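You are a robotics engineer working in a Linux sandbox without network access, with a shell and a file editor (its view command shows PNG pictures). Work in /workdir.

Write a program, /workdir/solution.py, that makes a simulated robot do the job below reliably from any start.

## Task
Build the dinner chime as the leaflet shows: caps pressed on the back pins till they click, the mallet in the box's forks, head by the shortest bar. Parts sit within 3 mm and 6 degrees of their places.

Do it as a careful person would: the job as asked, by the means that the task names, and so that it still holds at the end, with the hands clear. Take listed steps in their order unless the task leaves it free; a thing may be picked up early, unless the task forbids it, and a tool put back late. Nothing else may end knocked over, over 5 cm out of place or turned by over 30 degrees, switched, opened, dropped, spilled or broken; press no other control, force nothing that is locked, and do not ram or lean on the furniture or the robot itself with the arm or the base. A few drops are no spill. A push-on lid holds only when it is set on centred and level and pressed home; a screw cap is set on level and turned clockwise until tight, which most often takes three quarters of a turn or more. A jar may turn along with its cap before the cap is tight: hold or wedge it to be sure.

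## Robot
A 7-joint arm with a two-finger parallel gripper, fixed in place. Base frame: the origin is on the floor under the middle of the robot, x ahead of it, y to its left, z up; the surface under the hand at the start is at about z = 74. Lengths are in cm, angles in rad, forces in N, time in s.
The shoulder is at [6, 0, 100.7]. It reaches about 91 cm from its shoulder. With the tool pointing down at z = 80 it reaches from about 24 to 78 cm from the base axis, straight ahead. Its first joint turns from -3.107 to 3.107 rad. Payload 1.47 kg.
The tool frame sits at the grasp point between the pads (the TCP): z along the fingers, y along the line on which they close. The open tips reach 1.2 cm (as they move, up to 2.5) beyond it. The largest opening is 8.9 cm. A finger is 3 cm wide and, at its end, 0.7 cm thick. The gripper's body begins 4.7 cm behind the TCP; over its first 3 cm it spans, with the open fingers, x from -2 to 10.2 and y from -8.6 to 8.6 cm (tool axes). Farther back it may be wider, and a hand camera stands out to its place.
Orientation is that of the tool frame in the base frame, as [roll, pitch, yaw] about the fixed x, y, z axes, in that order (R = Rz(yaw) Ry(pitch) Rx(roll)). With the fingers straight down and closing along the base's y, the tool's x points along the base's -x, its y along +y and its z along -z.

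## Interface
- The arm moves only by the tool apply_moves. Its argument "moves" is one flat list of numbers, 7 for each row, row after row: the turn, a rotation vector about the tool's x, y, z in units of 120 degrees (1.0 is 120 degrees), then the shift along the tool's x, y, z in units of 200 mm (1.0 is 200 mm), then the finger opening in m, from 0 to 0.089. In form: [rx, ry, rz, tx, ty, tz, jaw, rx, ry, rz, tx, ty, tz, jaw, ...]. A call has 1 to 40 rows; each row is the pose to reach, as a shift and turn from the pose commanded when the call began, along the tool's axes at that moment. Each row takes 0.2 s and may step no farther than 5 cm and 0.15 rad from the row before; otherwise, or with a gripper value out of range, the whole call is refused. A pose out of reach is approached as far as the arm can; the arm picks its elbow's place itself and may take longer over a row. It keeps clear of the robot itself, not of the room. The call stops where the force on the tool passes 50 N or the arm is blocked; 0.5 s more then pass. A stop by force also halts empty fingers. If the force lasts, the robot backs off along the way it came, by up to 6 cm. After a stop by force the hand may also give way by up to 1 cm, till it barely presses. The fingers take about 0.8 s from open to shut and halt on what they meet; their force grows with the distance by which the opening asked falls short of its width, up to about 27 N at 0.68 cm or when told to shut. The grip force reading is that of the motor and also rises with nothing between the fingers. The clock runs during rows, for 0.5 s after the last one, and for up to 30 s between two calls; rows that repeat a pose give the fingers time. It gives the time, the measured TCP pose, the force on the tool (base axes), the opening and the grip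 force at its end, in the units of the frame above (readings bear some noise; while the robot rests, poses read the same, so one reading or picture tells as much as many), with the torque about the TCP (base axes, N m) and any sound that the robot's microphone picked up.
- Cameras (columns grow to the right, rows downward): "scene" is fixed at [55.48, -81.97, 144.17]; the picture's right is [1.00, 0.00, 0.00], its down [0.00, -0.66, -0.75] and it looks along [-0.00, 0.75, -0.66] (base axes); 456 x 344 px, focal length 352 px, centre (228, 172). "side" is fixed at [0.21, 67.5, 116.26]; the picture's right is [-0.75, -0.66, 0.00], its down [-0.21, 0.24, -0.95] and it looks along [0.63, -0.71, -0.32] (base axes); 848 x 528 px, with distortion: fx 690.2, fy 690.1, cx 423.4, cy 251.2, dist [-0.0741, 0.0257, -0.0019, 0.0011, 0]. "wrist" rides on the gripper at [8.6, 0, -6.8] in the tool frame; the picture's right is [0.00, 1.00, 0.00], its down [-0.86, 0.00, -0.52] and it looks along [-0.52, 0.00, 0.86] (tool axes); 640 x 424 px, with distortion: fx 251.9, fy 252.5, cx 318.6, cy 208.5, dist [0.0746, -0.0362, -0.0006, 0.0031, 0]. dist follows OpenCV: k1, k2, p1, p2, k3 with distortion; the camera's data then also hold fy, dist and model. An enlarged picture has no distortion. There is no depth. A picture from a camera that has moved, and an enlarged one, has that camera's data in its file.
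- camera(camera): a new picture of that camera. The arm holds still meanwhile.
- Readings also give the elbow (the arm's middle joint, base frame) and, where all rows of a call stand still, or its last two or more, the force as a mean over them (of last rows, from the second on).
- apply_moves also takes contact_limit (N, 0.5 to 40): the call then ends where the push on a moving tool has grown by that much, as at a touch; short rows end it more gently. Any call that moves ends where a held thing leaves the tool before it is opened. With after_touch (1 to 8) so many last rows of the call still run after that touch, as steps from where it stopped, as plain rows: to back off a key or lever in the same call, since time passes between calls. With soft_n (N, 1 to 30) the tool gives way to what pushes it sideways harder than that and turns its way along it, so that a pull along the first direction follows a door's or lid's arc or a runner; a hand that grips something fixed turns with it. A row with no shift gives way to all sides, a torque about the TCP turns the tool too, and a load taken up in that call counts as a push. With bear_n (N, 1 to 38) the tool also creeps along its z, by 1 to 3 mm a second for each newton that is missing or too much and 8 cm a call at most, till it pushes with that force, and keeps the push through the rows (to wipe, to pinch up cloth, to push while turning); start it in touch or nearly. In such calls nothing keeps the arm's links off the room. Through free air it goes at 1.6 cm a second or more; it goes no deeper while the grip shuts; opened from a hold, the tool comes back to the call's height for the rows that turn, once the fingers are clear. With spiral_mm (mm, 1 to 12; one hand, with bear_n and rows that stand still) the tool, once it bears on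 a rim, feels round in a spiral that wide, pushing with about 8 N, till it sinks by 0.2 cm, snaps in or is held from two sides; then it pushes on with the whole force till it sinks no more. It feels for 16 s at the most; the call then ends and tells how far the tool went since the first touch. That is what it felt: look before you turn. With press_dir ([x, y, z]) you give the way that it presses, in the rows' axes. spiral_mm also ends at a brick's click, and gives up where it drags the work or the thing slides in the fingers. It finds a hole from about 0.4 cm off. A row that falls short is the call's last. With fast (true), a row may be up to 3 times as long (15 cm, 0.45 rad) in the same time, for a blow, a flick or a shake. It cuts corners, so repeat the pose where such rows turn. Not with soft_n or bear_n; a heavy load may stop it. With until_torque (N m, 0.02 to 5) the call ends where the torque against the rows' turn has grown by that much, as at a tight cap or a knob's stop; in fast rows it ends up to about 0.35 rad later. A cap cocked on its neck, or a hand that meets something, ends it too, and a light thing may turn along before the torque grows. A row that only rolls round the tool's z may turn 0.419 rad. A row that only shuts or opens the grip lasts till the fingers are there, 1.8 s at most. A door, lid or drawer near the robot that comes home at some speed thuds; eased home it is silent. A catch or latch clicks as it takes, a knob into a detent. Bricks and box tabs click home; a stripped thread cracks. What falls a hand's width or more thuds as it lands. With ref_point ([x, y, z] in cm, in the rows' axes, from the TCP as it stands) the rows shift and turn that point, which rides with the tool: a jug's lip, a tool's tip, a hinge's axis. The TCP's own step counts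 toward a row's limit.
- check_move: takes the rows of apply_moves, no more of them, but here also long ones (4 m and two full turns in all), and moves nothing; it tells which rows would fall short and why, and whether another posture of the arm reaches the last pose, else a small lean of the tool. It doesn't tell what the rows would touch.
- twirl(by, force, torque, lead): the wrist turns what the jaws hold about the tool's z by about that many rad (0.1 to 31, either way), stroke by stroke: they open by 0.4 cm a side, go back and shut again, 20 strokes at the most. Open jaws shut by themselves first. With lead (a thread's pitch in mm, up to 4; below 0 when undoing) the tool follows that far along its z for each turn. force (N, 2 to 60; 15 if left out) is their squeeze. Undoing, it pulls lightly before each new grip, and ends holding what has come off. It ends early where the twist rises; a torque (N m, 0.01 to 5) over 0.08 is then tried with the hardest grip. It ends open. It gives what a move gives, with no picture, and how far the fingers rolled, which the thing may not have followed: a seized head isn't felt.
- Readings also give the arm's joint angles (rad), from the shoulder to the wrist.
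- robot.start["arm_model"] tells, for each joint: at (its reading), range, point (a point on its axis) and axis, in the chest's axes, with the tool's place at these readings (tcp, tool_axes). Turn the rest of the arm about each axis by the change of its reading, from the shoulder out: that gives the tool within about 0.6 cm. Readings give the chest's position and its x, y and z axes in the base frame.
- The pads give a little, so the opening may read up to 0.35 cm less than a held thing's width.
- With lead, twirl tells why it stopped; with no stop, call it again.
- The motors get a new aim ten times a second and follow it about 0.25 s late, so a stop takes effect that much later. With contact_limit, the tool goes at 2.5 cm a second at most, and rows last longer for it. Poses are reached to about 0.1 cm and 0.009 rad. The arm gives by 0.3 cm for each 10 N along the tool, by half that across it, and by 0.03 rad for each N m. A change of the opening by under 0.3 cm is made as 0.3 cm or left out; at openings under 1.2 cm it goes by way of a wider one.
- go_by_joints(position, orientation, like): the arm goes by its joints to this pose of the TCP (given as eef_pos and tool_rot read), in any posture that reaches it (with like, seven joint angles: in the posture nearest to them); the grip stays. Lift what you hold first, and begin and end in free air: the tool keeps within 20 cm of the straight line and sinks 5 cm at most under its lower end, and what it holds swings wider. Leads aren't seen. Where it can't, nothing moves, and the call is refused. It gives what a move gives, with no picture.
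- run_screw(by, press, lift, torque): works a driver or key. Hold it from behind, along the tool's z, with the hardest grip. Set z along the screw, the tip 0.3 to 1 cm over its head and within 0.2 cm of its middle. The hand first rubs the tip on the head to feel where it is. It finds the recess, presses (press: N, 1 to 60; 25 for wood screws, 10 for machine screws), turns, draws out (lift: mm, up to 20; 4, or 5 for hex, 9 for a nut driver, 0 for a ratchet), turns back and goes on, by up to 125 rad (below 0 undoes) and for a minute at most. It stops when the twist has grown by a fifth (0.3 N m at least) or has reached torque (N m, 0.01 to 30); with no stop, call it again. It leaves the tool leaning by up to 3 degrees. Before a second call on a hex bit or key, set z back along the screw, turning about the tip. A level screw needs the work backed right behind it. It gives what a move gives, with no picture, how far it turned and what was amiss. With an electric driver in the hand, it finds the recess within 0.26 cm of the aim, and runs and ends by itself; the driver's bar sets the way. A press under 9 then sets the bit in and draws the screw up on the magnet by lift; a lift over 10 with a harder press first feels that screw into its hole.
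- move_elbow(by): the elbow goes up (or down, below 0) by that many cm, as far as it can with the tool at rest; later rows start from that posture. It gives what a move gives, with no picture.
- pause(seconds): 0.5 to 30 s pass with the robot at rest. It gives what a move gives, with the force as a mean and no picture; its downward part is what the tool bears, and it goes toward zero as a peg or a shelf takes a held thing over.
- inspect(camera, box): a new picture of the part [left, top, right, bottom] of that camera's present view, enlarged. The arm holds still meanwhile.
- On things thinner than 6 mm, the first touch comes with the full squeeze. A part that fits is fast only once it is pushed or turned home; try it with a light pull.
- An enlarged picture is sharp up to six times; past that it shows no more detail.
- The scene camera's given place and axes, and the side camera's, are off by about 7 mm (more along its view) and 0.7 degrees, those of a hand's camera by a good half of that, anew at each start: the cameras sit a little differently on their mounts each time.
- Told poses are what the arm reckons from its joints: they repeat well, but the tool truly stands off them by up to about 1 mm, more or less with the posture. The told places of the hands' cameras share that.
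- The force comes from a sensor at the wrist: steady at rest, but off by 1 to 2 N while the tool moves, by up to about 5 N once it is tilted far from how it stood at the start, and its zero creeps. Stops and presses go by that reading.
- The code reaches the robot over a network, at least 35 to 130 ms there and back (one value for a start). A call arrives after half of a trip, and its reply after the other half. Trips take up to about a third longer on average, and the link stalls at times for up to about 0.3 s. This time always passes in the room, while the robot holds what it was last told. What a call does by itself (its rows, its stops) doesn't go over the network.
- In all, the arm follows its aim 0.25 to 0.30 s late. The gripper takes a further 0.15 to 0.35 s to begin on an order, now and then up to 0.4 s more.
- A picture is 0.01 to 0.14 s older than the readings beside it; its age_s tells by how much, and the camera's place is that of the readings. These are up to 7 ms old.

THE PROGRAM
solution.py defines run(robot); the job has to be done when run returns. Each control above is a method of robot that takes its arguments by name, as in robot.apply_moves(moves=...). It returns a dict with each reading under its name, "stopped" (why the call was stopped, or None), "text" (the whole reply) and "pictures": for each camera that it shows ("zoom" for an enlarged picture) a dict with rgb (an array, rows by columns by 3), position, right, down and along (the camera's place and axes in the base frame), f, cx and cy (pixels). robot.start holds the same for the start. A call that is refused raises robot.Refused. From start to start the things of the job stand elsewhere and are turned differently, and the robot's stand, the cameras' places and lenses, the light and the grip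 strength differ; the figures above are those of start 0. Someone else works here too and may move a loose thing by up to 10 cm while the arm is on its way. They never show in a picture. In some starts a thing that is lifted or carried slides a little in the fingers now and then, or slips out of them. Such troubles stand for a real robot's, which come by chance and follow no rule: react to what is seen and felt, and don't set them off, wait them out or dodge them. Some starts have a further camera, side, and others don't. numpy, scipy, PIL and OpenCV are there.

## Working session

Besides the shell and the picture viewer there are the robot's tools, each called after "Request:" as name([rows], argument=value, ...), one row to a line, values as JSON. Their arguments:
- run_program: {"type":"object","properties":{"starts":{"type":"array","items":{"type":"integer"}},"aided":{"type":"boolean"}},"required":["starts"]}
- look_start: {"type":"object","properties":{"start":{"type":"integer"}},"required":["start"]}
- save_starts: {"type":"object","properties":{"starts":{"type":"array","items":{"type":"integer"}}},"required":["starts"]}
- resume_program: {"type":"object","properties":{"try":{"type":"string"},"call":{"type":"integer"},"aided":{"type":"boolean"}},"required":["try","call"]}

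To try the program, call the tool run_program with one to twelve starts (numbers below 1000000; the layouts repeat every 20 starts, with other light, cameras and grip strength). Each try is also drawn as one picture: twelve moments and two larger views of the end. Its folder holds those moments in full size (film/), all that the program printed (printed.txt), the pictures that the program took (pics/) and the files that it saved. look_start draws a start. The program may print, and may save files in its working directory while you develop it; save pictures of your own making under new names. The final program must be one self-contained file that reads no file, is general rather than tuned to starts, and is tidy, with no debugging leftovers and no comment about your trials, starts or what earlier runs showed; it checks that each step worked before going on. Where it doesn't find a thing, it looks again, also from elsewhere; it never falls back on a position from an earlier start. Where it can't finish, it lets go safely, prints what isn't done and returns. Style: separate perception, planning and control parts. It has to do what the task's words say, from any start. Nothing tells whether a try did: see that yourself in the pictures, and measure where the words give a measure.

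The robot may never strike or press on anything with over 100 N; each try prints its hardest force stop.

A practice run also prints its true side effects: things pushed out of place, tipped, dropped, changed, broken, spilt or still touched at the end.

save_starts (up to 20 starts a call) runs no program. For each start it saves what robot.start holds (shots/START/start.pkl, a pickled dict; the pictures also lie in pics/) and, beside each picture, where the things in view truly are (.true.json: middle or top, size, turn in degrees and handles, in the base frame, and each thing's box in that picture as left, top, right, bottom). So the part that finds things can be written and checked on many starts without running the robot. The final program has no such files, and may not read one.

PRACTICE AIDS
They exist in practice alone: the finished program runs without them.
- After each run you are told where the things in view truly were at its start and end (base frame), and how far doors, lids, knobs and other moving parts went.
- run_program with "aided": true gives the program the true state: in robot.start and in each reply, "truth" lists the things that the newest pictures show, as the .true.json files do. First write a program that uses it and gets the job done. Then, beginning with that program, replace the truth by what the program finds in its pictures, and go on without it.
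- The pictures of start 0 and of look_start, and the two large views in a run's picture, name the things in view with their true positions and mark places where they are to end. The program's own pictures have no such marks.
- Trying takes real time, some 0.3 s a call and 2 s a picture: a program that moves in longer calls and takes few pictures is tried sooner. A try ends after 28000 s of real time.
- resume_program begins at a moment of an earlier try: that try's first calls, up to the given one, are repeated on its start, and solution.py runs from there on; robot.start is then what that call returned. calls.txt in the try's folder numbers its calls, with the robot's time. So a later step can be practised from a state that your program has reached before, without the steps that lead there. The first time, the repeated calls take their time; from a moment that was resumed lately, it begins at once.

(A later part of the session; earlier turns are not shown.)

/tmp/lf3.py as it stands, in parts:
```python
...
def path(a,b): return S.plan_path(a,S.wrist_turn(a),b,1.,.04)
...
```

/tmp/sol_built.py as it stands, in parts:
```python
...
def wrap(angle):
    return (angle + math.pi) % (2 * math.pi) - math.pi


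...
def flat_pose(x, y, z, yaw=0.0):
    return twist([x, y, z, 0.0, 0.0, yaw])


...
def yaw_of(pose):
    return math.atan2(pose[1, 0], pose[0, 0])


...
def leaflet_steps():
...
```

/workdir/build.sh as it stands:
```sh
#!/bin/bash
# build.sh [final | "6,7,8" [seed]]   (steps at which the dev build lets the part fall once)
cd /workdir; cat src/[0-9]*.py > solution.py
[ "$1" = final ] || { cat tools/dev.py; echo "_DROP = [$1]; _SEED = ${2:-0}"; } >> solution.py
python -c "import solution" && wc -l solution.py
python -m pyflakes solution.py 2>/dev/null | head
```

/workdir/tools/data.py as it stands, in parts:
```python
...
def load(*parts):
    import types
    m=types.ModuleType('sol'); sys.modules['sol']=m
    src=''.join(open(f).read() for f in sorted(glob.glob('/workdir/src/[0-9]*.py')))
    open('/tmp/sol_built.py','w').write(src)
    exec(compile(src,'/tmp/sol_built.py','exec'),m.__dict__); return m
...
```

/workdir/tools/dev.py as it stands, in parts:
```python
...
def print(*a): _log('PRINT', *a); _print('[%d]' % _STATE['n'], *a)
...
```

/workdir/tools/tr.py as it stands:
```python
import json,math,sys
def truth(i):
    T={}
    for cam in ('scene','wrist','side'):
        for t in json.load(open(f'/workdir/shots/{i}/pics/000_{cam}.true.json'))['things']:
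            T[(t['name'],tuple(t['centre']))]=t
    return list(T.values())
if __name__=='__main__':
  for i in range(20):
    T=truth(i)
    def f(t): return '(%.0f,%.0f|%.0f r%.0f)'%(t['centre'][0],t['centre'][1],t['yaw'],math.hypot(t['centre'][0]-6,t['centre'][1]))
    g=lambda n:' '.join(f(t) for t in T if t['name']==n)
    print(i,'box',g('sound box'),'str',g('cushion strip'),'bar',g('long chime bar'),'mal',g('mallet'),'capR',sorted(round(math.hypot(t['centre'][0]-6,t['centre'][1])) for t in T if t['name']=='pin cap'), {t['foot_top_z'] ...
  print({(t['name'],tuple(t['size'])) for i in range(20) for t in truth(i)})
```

Request:
run_program(starts=[200,201,202,203,204,205,206,207,208,209])

```text
start 200: the program ran to its end; ended at 406 s after 246 calls; force stops 0; side effects: none; picture: runs/030_start200/film.png
truly, at the start (base frame, cm): sound box middle [64.3, -3.7, 77.5], turned -90.0 degrees; cushion strip middle [58.9, -26.3, 74.5], turned -1.0 degrees; cushion strip middle [57.3, -30.5, 74.5], turned 2.0 degrees; longest chime bar middle [62.1, 25.1, 75.7], turned -120.0 degrees; long chime bar middle [67.8, 34.8, 75.7], turned -120.0 degrees; short chime bar middle [59.3, 20.3, 75.7], turned -120.0 degrees; shortest chime bar middle [64.9, 29.9, 75.7], turned -120.0 degrees; mallet middle [50.5, -45.8, 76.5], turned 1.0 degrees; pin cap middle [45.4, -39.8, 74.8], turned -58.0 degrees; pin cap middle [52.0, -36.1, 74.8], turned -107.0 degrees; pin cap middle [56.2, -36.5, 74.8], turned -64.0 degrees; pin cap middle [73.5, -44.1, 74.8], turned 99.0 degrees; bar rest middle [63.5, 27.5, 74.7], turned -120.0 degrees
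truly, at the end (base frame, cm): sound box middle [56.7, -8.7, 77.5], turned -92.0 degrees; cushion strip middle [53.8, -8.6, 78.9], turned 94.0 degrees; cushion strip middle [62.5, -9.0, 78.9], turned 82.0 degrees; longest chime bar middle [58.5, -0.5, 79.7], turned -92.0 degrees; long chime bar middle [58.3, -6.0, 79.7], turned -92.0 degrees; short chime bar middle [58.1, -11.6, 79.7], turned -92.0 degrees; shortest chime bar middle [57.9, -17.2, 79.7], turned -93.0 degrees; mallet middle [45.8, -8.5, 80.3], turned -92.0 degrees; pin cap middle [63.7, -0.6, 81.0], turned -5.0 degrees; pin cap middle [62.2, -11.8, 81.0], turned -87.0 degrees; pin cap middle [63.0, -6.2, 81.0], turned -33.0 degrees; pin cap middle [61.4, -17.3, 81.0], turned 146.0 degrees; bar rest middle [63.5, 27.5, 74.7], turned -120.0 degrees; mallet holder middle [50.2, -45.9, 75.6], turned 1.0 degrees
The dinner chime is built.

start 201: the program ran to its end; ended at 412 s after 257 calls; force stops 0; side effects: none; picture: runs/030_start201/film.png
truly, at the start (base frame, cm): sound box middle [65.8, -4.9, 77.5], turned -85.0 degrees; cushion strip middle [40.4, -21.3, 74.5], turned -28.0 degrees; cushion strip middle [68.4, -25.7, 74.5], turned -15.0 degrees; longest chime bar middle [70.1, 24.4, 75.7], turned -84.0 degrees; long chime bar middle [68.8, 35.5, 75.7], turned -84.0 degrees; short chime bar middle [70.7, 18.8, 75.7], turned -84.0 degrees; shortest chime bar middle [69.5, 29.9, 75.7], turned -84.0 degrees; mallet middle [69.2, -45.4, 76.5], turned -27.0 degrees; pin cap middle [40.0, -29.7, 74.8], turned -94.0 degrees; pin cap middle [53.9, -29.6, 74.8], turned 92.0 degrees; pin cap middle [56.4, -34.7, 74.8], turned -73.0 degrees; pin cap middle [76.3,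 -36.0, 74.8], turned -83.0 degrees
truly, at the end (base frame, cm): sound box middle [65.8, -4.9, 77.5], turned -85.0 degrees; cushion strip middle [71.8, -4.3, 78.9], turned 89.0 degrees; cushion strip middle [62.9, -5.1, 78.9], turned -79.0 degrees; longest chime bar middle [66.7, 3.6, 79.7], turned -85.0 degrees; long chime bar middle [67.1, -2.0, 79.7], turned -84.0 degrees; short chime bar middle [67.6, -7.5, 79.7], turned -85.0 degrees; shortest chime bar middle [68.1, -13.1, 79.7], turned -85.0 degrees; mallet middle [55.0, -5.9, 80.3], turned -85.0 degrees; pin cap middle [71.7, -7.1, 81.0], turned -55.0 degrees; pin cap middle [71.8, -1.5, 81.0], turned 118.0 degrees; pin cap middle [71.8, 4.1, 81.0], turned -41.0 degrees; pin cap middle [71.6, -12.8, 81.0], turned -57.0 degrees; leaflet middle [93.1, -5.1, 87.3], turned -83.0 degrees; bar rest middle [69.8, 27.2, 74.7], turned -84.0 degrees
The dinner chime is built.

start 202: the program ran to its end; ended at 434 s after 271 calls; force stops 0; side effects: none; picture: runs/030_start202/film.png
truly, at the start (base frame, cm): sound box middle [52.3, -40.4, 77.5], turned -144.0 degrees; cushion strip middle [41.8, -71.9, 74.5], turned -135.0 degrees; cushion strip middle [33.3, -57.7, 74.5], turned -47.0 degrees; longest chime bar middle [71.2, -20.4, 75.7], turned -141.0 degrees; long chime bar middle [79.9, -13.3, 75.7], turned -141.0 degrees; short chime bar middle [66.9, -23.9, 75.7], turned -141.0 degrees; shortest chime bar middle [75.5, -16.8, 75.7], turned -141.0 degrees; mallet middle [27.6, -67.0, 76.5], turned -55.0 degrees; pin cap middle [24.1, -33.1, 74.8], turned -16.0 degrees; pin cap middle [28.7, -37.0, 74.8], turned -161.0 degrees; pin cap middle [34.5, -65.6, 74.8], turned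 96.0 degrees; pin cap middle [42.1, -57.5, 74.8], turned 74.0 degrees; bar rest middle [73.4, -18.6, 74.7], turned -141.0 degrees
truly, at the end (base frame, cm): sound box middle [53.2, -39.1, 77.5], turned -146.0 degrees; cushion strip middle [51.5, -36.7, 78.9], turned -140.0 degrees; cushion strip middle [56.5, -44.0, 78.9], turned 29.0 degrees; longest chime bar middle [61.0, -35.7, 79.7], turned -146.0 degrees; long chime bar middle [56.3, -38.7, 79.7], turned -146.0 degrees; short chime bar middle [51.8, -41.8, 79.7], turned -146.0 degrees; shortest chime bar middle [47.2, -45.0, 79.7], turned -146.0 degrees; mallet middle [47.0, -30.2, 80.3], turned -146.0 degrees; pin cap middle [54.1, -45.3, 81.0], turned -1.0 degrees; pin cap middle [49.1, -48.0, 81.0], turned -148.0 degrees; pin cap middle [64.0, -39.9, 81.0], turned 133.0 degrees; pin cap middle [59.0, -42.6, 81.0], turned 98.0 degrees; bar rest middle [73.4, -18.6, 74.7], turned -141.0 degrees; leaflet middle [69.1, -66.2, 87.3], turned -126.0 degrees; mallet holder middle [27.4, -66.7, 75.6], turned -54.0 degrees
front cushion strip: a strip slipped out of the fingers
The dinner chime is built.

start 203: the program ran to its end; ended at 421 s after 262 calls; force stops 0; side effects: none; picture: runs/030_start203/film.png
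truly, at the start (base frame, cm): sound box middle [64.6, -6.6, 77.5], turned 17.0 degrees; cushion strip middle [37.3, -19.3, 74.5], turned -110.0 degrees; cushion strip middle [55.9, -31.5, 74.5], turned 5.0 degrees; longest chime bar middle [54.1, 22.2, 75.7], turned -101.0 degrees; long chime bar middle [56.3, 33.1, 75.7], turned -101.0 degrees; short chime bar middle [53.0, 16.7, 75.7], turned -101.0 degrees; shortest chime bar middle [55.2, 27.6, 75.7], turned -101.0 degrees; mallet middle [58.8, -44.9, 76.5], turned -7.0 degrees; pin cap middle [49.6, -37.3, 74.8], turned -81.0 degrees; pin cap middle [57.2, -39.4, 74.8], turned -90.0 degrees; pin cap middle [69.5, -31.0, 74.8], turned -20.0 degrees; pin cap middle [57.1, -26.4, 74.8], turned -168.0 degrees; bar rest middle [54.7, 24.9, 74.7], turned -101.0 degrees
truly, at the end (base frame, cm): sound box middle [64.6, -6.6, 77.5], turned 17.0 degrees; cushion strip middle [62.9, -1.0, 78.9], turned -168.0 degrees; cushion strip middle [65.5, -9.4, 78.9], turned 23.0 degrees; longest chime bar middle [56.2, -7.7, 79.7], turned -163.0 degrees; long chime bar middle [61.5, -6.1, 79.7], turned -163.0 degrees; short chime bar middle [66.9, -4.5, 79.7], turned -163.0 degrees; shortest chime bar middle [72.2, -2.8, 79.7], turned -163.0 degrees; mallet middle [67.9, -17.0, 80.3], turned 17.0 degrees; pin cap middle [60.1, -1.6, 81.0], turned -37.0 degrees; pin cap middle [54.6, -2.7, 81.0], turned -59.0 degrees; pin cap middle [71.2, 0.7, 81.0], turned 11.0 degrees; pin cap middle [65.6, -0.4, 81.0], turned -144.0 degrees; leaflet middle [95.3, -5.2, 87.3], turned -96.0 degrees; bar rest middle [54.7, 24.9, 74.7], turned -101.0 degrees; mallet holder middle [58.5, -44.9, 75.6], turned -7.0 degrees
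back cushion strip: a strip slipped out of the fingers
The dinner chime is built.

start 204: the program ran to its end; ended at 437 s after 272 calls; force stops 0; side effects: none; picture: runs/030_start204/film.png
truly, at the start (base frame, cm): sound box middle [52.9, -46.8, 77.5], turned -138.0 degrees; cushion strip middle [34.5, -64.4, 74.5], turned 130.0 degrees; cushion strip middle [24.8, -31.6, 74.5], turned -118.0 degrees; longest chime bar middle [63.0, -17.0, 75.7], turned -142.0 degrees; long chime bar middle [71.8, -10.1, 75.7], turned -142.0 degrees; short chime bar middle [58.6, -20.5, 75.7], turned -142.0 degrees; shortest chime bar middle [67.4, -13.5, 75.7], turned -142.0 degrees; mallet middle [26.0, -79.5, 76.5], turned -84.0 degrees; pin cap middle [13.4, -62.5, 74.8], turned 78.0 degrees; pin cap middle [29.0, -50.5, 74.8], turned 0.0 degrees; pin cap middle [21.1, -55.5, 74.8], turned -26.0 degrees; pin cap middle [40.9, -77.7, 74.8], turned -156.0 degrees; bar rest middle [65.2, -15.3, 74.7], turned -142.0 degrees
truly, at the end (base frame, cm): sound box middle [52.9, -46.8, 77.5], turned -138.0 degrees; cushion strip middle [51.0, -44.6, 78.9], turned -132.0 degrees; cushion strip middle [56.9, -51.2, 78.9], turned 36.0 degrees; longest chime bar middle [60.1, -42.2, 79.7], turned -138.0 degrees; long chime bar middle [56.0, -46.0, 79.7], turned -138.0 degrees; short chime bar middle [51.9, -49.8, 79.7], turned -138.0 degrees; shortest chime bar middle [47.7, -53.5, 79.7], turned -138.0 degrees; mallet middle [45.6, -38.8, 80.3], turned -138.0 degrees; pin cap middle [59.1, -49.5, 81.0], turned 122.0 degrees; pin cap middle [63.6, -46.2, 81.0], turned 27.0 degrees; pin cap middle [54.6, -52.9, 81.0], turned -1.0 degrees; pin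 cap middle [50.1, -56.2, 81.0], turned -126.0 degrees; leaflet middle [68.8, -67.7, 87.3], turned -130.0 degrees; bar rest middle [65.3, -15.3, 74.7], turned -142.0 degrees
The dinner chime is built.

start 205: the program ran to its end; ended at 397 s after 239 calls; force stops 0; side effects: none; picture: runs/030_start205/film.png
truly, at the start (base frame, cm): sound box middle [66.9, -9.3, 77.5], turned 3.0 degrees; cushion strip middle [40.1, -21.2, 74.5], turned 111.0 degrees; cushion strip middle [74.6, -26.9, 74.5], turned 0.0 degrees; longest chime bar middle [52.2, 18.1, 75.7], turned -104.0 degrees; long chime bar middle [55.0, 29.0, 75.7], turned -104.0 degrees; short chime bar middle [50.9, 12.7, 75.7], turned -104.0 degrees; shortest chime bar middle [53.6, 23.5, 75.7], turned -104.0 degrees; mallet middle [53.8, -43.6, 76.5], turned 7.0 degrees; pin cap middle [59.1, -31.2, 74.8], turned -69.0 degrees; pin cap middle [54.0, -36.1, 74.8], turned -66.0 degrees; pin cap middle [59.5, -38.3, 74.8], turned -87.0 degrees; pin cap middle [73.9, -39.8, 74.8], turned -107.0 degrees; bar rest middle [52.9, 20.8, 74.7], turned -104.0 degrees
truly, at the end (base frame, cm): sound box middle [66.9, -9.3, 77.5], turned 3.0 degrees; cushion strip middle [66.7, -3.4, 78.9], turned 177.0 degrees; cushion strip middle [67.0, -12.3, 78.9], turned 8.0 degrees; longest chime bar middle [58.4, -8.2, 79.7], turned -177.0 degrees; long chime bar middle [64.0, -8.0, 79.7], turned -177.0 degrees; short chime bar middle [69.6, -7.8, 79.7], turned -177.0 degrees; shortest chime bar middle [75.2, -7.4, 79.7], turned 3.0 degrees; mallet middle [67.5, -20.2, 80.3], turned 3.0 degrees; pin cap middle [63.9, -3.3, 81.0], turned -43.0 degrees; pin cap middle [58.2, -3.0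, 81.0], turned -26.0 degrees; pin cap middle [69.5, -3.6, 81.0], turned -60.0 degrees; pin cap middle [75.1, -3.9, 81.0], turned -85.0 degrees; leaflet middle [93.2, -2.3, 87.3], turned -89.0 degrees; bar rest middle [52.9, 20.8, 74.7], turned -104.0 degrees; mallet holder middle [53.5, -43.6, 75.6], turned 7.0 degrees
The dinner chime is built.

start 206: the program ran to its end; ended at 397 s after 247 calls; force stops 0; side effects: none; picture: runs/030_start206/film.png
truly, at the start (base frame, cm): sound box middle [61.7, -8.9, 77.5], turned -88.0 degrees; cushion strip middle [61.6, -25.2, 74.5], turned 0.0 degrees; cushion strip middle [51.3, -30.6, 74.5], turned -7.0 degrees; longest chime bar middle [54.6, 18.6, 75.7], turned -123.0 degrees; long chime bar middle [60.7, 28.0, 75.7], turned -123.0 degrees; short chime bar middle [51.5, 14.0, 75.7], turned -123.0 degrees; shortest chime bar middle [57.7, 23.3, 75.7], turned -123.0 degrees; mallet middle [67.6, -47.5, 76.5], turned -16.0 degrees; pin cap middle [56.0, -41.0, 74.8], turned -108.0 degrees; pin cap middle [57.6, -37.1, 74.8], turned -30.0 degrees; pin cap middle [71.4, -30.7, 74.8], turned -94.0 degrees; pin cap middle [80.9, -26.5, 74.8], turned -87.0 degrees
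truly, at the end (base frame, cm): sound box middle [61.7, -8.9, 77.5], turned -88.0 degrees; cushion strip middle [58.8, -8.9, 78.9], turned 97.0 degrees; cushion strip middle [67.6, -8.7, 78.9], turned 86.0 degrees; longest chime bar middle [62.9, -0.4, 79.7], turned -88.0 degrees; long chime bar middle [63.1, -6.0, 79.7], turned -88.0 degrees; short chime bar middle [63.3, -11.6, 79.7], turned -88.0 degrees; shortest chime bar middle [63.4, -17.2, 79.7], turned -89.0 degrees; mallet middle [50.8, -9.2, 80.3], turned -89.0 degrees; pin cap middle [67.4, -11.5, 81.0], turned -76.0 degrees; pin cap middle [68.2, -0.3, 81.0], turned 2.0 degrees; pin cap middle [67.8, -5.9, 81.0], turned -76.0 degrees; pin cap middle [67.0, -17.2, 81.0], turned -70.0 degrees; leaflet middle [89.7, -1.0, 87.3], turned -90.0 degrees; bar rest middle [56.1, 21.0, 74.7], turned -123.0 degrees
The dinner chime is built.

start 207: the program ran to its end; ended at 482 s after 287 calls; force stops 0; side effects: none; picture: runs/030_start207/film.png
truly, at the start (base frame, cm): sound box middle [66.5, 6.6, 77.5], turned -176.0 degrees; cushion strip middle [43.9, 5.1, 74.5], turned 78.0 degrees; cushion strip middle [61.9, -10.3, 74.5], turned 1.0 degrees; longest chime bar middle [57.9, 36.5, 75.7], turned -109.0 degrees; long chime bar middle [61.5, 47.1, 75.7], turned -109.0 degrees; short chime bar middle [56.0, 31.2, 75.7], turned -109.0 degrees; shortest chime bar middle [59.7, 41.8, 75.7], turned -109.0 degrees; mallet middle [52.9, -27.7, 76.5], turned 21.0 degrees; pin cap middle [55.3, -14.6, 74.8], turned -124.0 degrees; pin cap middle [70.2, -17.3, 74.8], turned -85.0 degrees; pin cap middle [75.8, -13.6, 74.8], turned -72.0 degrees; pin cap middle [65.8, -23.1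, 74.8], turned 24.0 degrees; bar rest middle [58.8, 39.2, 74.7], turned -109.0 degrees
truly, at the end (base frame, cm): sound box middle [66.5, 6.6, 77.5], turned -176.0 degrees; cushion strip middle [67.0, 0.7, 78.9], turned -1.0 degrees; cushion strip middle [66.3, 9.5, 78.9], turned 10.0 degrees; longest chime bar middle [74.9, 5.6, 79.7], turned -176.0 degrees; long chime bar middle [69.3, 5.4, 79.7], turned -176.0 degrees; short chime bar middle [63.7, 4.8, 79.7], turned -176.0 degrees; shortest chime bar middle [58.2, 4.5, 79.7], turned -176.0 degrees; mallet middle [65.7, 17.5, 80.3], turned -176.0 degrees; pin cap middle [69.7, 0.6, 81.0], turned -101.0 degrees; pin cap middle [75.4, 0.5, 81.0], turned -41.0 degrees; pin cap middle [64.1, 0.8, 81.0], turned -57.0 degrees; pin cap middle [58.5, 0.9, 81.0], turned 53.0 degrees; leaflet middle [95.0, 20.2, 87.3], turned -95.0 degrees; bar rest middle [58.8, 39.2, 74.7], turned -109.0 degrees; mallet holder middle [52.7, -27.8, 75.6], turned 21.0 degrees
The dinner chime is built.

start 208: the program ran to its end; ended at 409 s after 241 calls; force stops 0; side effects: none; picture: runs/030_start208/film.png
truly, at the start (base frame, cm): sound box middle [52.1, -45.2, 77.5], turned -118.0 degrees; cushion strip middle [41.9, -67.3, 74.5], turned -43.0 degrees; cushion strip middle [20.1, -35.7, 74.5], turned 120.0 degrees; longest chime bar middle [65.9, -17.7, 75.7], turned -115.0 degrees; long chime bar middle [70.7, -7.6, 75.7], turned -115.0 degrees; short chime bar middle [63.5, -22.8, 75.7], turned -115.0 degrees; shortest chime bar middle [68.3, -12.7, 75.7], turned -115.0 degrees; mallet middle [22.0, -64.3, 76.5], turned -38.0 degrees; pin cap middle [32.2, -52.8, 74.8], turned -145.0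 degrees; pin cap middle [25.4, -53.8, 74.8], turned -132.0 degrees; pin cap middle [29.5, -63.3, 74.8], turned -135.0 degrees; pin cap middle [34.1, -65.7, 74.8], turned -137.0 degrees; mallet holder middle [21.8, -64.1, 75.6], turned -38.0 degrees
truly, at the end (base frame, cm): sound box middle [52.1, -45.2, 77.5], turned -118.0 degrees; cushion strip middle [49.5, -43.8, 78.9], turned -112.0 degrees; cushion strip middle [57.4, -47.9, 78.9], turned -124.0 degrees; longest chime bar middle [57.4, -38.5, 79.7], turned -119.0 degrees; long chime bar middle [54.8, -43.5, 79.7], turned -118.0 degrees; short chime bar middle [52.2, -48.3, 79.7], turned -118.0 degrees; shortest chime bar middle [49.5, -53.3, 79.7], turned -119.0 degrees; mallet middle [42.5, -40.1, 80.3], turned -118.0 degrees; pin cap middle [52.6, -55.0, 81.0], turned -173.0 degrees; pin cap middle [55.7, -50.3, 81.0], turned -98.0 degrees; pin cap middle [58.9, -45.6, 81.0], turned -103.0 degrees; pin cap middle [62.0, -40.9, 81.0], turned -105.0 degrees; leaflet middle [74.5, -63.7, 87.3], turned -133.0 degrees; bar rest middle [67.1, -15.2, 74.7], turned -115.0 degrees; mallet holder middle [21.9, -64.0, 75.6], turned -38.0 degrees
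The dinner chime is built.

start 209: the program ran to its end; ended at 386 s after 242 calls; force stops 0; side effects: none; picture: runs/030_start209/film.png
truly, at the start (base frame, cm): sound box middle [64.0, 2.9, 77.5], turned -88.0 degrees; cushion strip middle [42.9, -0.2, 74.5], turned -107.0 degrees; cushion strip middle [58.5, -17.2, 74.5], turned 178.0 degrees; longest chime bar middle [55.6, 30.1, 75.7], turned -85.0 degrees; long chime bar middle [54.5, 41.2, 75.7], turned -85.0 degrees; short chime bar middle [56.1, 24.5, 75.7], turned -85.0 degrees; shortest chime bar middle [55.1, 35.6, 75.7], turned -85.0 degrees; mallet middle [55.9, -36.0, 76.5], turned -29.0 degrees; pin cap middle [44.1, -23.4, 74.8], turned -128.0 degrees; pin cap middle [70.0, -23.9, 74.8], turned 113.0 degrees; pin cap middle [64.1, -24.0, 74.8], turned -104.0 degrees; pin cap middle [80.9, -33.3, 74.8], turned 29.0 degrees; bar rest middle [55.3, 32.8, 74.7], turned -85.0 degrees
truly, at the end (base frame, cm): sound box middle [64.0, 2.9, 77.5], turned -88.0 degrees; cushion strip middle [69.9, 3.1, 78.9], turned -93.0 degrees; cushion strip middle [61.1, 2.7, 78.9], turned -82.0 degrees; longest chime bar middle [65.2, 11.3, 79.7], turned -88.0 degrees; long chime bar middle [65.4, 5.7, 79.7], turned -88.0 degrees; short chime bar middle [65.7, 0.1, 79.7], turned -88.0 degrees; shortest chime bar middle [65.9, -5.4, 79.7], turned -88.0 degrees; mallet middle [53.1, 2.4, 80.3], turned -88.0 degrees; pin cap middle [69.7, 0.3, 81.0], turned -90.0 degrees; pin cap middle [70.1, 5.9, 81.0], turned 135.0 degrees; pin cap middle [70.4, 11.5, 81.0], turned -75.0 degrees; pin cap middle [69.4, -5.3, 81.0], turned 26.0 degrees; leaflet middle [90.6, 10.7, 87.3], turned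 -95.0 degrees; bar rest middle [55.3, 32.9, 74.7], turned -85.0 degrees; mallet holder middle [55.7, -35.9, 75.6], turned -29.0 degrees
The dinner chime is built.
```

```bash
cd /workdir && cat > tools/end.py <<'EOF'
"""Lines: start | box x y yaw | 2 strips x y yaw | 4 bars x y yaw | mallet x y yaw | 4 caps x y  -> offsets from the seats."""
import sys; sys.path.insert(0,'/workdir/tools')
from data import *
S=load(); steps=S.leaflet_steps()
for line in sys.stdin:
    if not line.strip(): continue
    f=[np.array(x.split(),float) for x in line.split('|')]
    parts={'strip':f[2].reshape(-1,3),'bar':f[3].reshape(-1,3),'mallet':f[4].reshape(-1,3),'cap':f[5].reshape(-1,2)}
    def errs(yaw):
        B=S.flat_pose(*f[1][:2],78.4,np.radians(yaw)); out=[]
        for i,st in enumerate(steps):
            P=B@st.seat; c=parts[st.shape.kind]
            t=c[i-2] if st.shape.kind=='bar' else min(c,key=lambda t:np.linalg.norm(t[:2]-P[:2,3]))
            a=0 if len(t)==2 else np.radians(t[2]+(90 if st.shape.kind=='bar' else 0))-S.yaw_of(P)
            a=S.wrap(a) if st.shape.kind=='mallet' else S.wrap(2*a)/2
            out.append((np.linalg.norm(t[:2]-P[:2,3]),abs(np.degrees(a))))
        return np.array(out)
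    e=min((errs(y) for y in f[1][2]+np.linspace(-.5,.5,11)),key=lambda e:(e[:,0]**2).sum())
    print('%d worst %.1f mm (%s), %.1f deg; mallet %.1f mm'%(f[0][0],10*e[:,0].max(),steps[e[:,0].argmax()].name,e[:,1].max(),10*e[-1,0]))
EOF
python tools/end.py <<'EOF'
200|56.7 -8.7 -92|53.8 -8.6 94 62.5 -9.0 82|58.5 -0.5 -92 58.3 -6.0 -92 58.1 -11.6 -92 57.9 -17.2 -93|45.8 -8.5 -92|63.7 -0.6 62.2 -11.8 63.0 -6.2 61.4 -17.3
201|65.8 -4.9 -85|71.8 -4.3 89 62.9 -5.1 -79|66.7 3.6 -85 67.1 -2.0 -84 67.6 -7.5 -85 68.1 -13.1 -85|55.0 -5.9 -85|71.7 -7.1 71.8 -1.5 71.8 4.1 71.6 -12.8
202|53.2 -39.1 -146|51.5 -36.7 -140 56.5 -44.0 29|61.0 -35.7 -146 56.3 -38.7 -146 51.8 -41.8 -146 47.2 -45.0 -146|47.0 -30.2 -146|54.1 -45.3 49.1 -48.0 64.0 -39.9 59.0 -42.6
203|64.6 -6.6 17|62.9 -1.0 -168 65.5 -9.4 23|56.2 -7.7 -163 61.5 -6.1 -163 66.9 -4.5 -163 72.2 -2.8 -163|67.9 -17.0 17|60.1 -1.6 54.6 -2.7 71.2 0.7 65.6 -0.4
204|52.9 -46.8 -138|51.0 -44.6 -132 56.9 -51.2 36|60.1 -42.2 -138 56.0 -46.0 -138 51.9 -49.8 -138 47.7 -53.5 -138|45.6 -38.8 -138|59.1 -49.5 63.6 -46.2 54.6 -52.9 50.1 -56.2
205|66.9 -9.3 3|66.7 -3.4 177 67.0 -12.3 8|58.4 -8.2 -177 64.0 -8.0 -177 69.6 -7.8 -177 75.2 -7.4 3|67.5 -20.2 3|63.9 -3.3 58.2 -3.0 69.5 -3.6 75.1 -3.9
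206|61.7 -8.9 -88|58.8 -8.9 97 67.6 -8.7 86|62.9 -0.4 -88 63.1 -6.0 -88 63.3 -11.6 -88 63.4 -17.2 -89|50.8 -9.2 -89|67.4 -11.5 68.2 -0.3 67.8 -5.9 67.0 -17.2
207|66.5 6.6 -176|67.0 0.7 -1 66.3 9.5 10|74.9 5.6 -176 69.3 5.4 -176 63.7 4.8 -176 58.2 4.5 -176|65.7 17.5 -176|69.7 0.6 75.4 0.5 64.1 0.8 58.5 0.9
208|52.1 -45.2 -118|49.5 -43.8 -112 57.4 -47.9 -124|57.4 -38.5 -119 54.8 -43.5 -118 52.2 -48.3 -118 49.5 -53.3 -119|42.5 -40.1 -118|52.6 -55.0 55.7 -50.3 58.9 -45.6 62.0 -40.9
209|64.0 2.9 -88|69.9 3.1 -93 61.1 2.7 -82|65.2 11.3 -88 65.4 5.7 -88 65.7 0.1 -88 65.9 -5.4 -88|53.1 2.4 -88|69.7 0.3 70.1 5.9 70.4 11.5 69.4 -5.3
EOF
grep -c . runs/030_start202/calls.txt; sed -n 1,3p runs/030_start202/calls.txt; ls runs/030_start202
```

```text
200 worst 1.9 mm (mallet), 0.8 deg; mallet 1.9 mm
201 worst 1.5 mm (longest bar), 0.9 deg; mallet 0.7 mm
202 worst 1.4 mm (short bar), 0.4 deg; mallet 0.9 mm
203 worst 1.7 mm (short bar), 0.4 deg; mallet 0.5 mm
204 worst 0.9 mm (mallet), 0.6 deg; mallet 0.9 mm
205 worst 1.3 mm (short bar), 0.4 deg; mallet 0.8 mm
206 worst 0.9 mm (longest bar), 0.6 deg; mallet 0.4 mm
207 worst 1.5 mm (short bar), 0.5 deg; mallet 0.1 mm
208 worst 1.2 mm (short bar), 1.0 deg; mallet 0.6 mm
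209 worst 1.1 mm (short bar), 0.4 deg; mallet 0.5 mm
271
1 4.2 s apply_moves
2 7.6 s apply_moves
3 7.7 s camera
calls.txt
film
film.png
pics
printed.txt
solution.py
```

View /workdir/runs/030_start202/film.png

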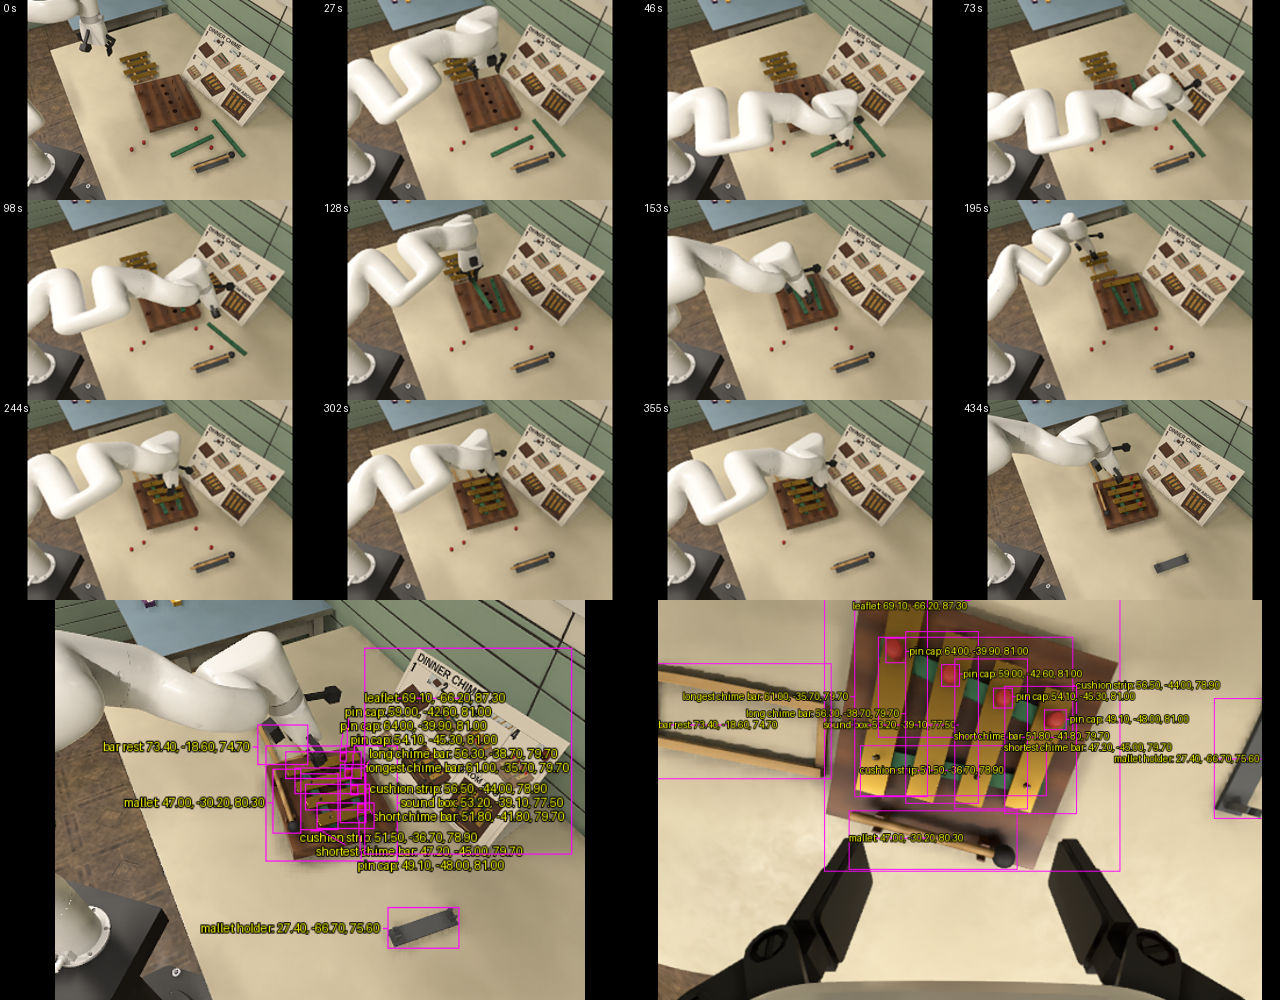

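```bash
cd /workdir && cp solution.py /tmp/final_v1.py && ./build.sh
```

```text
2323 solution.py
```

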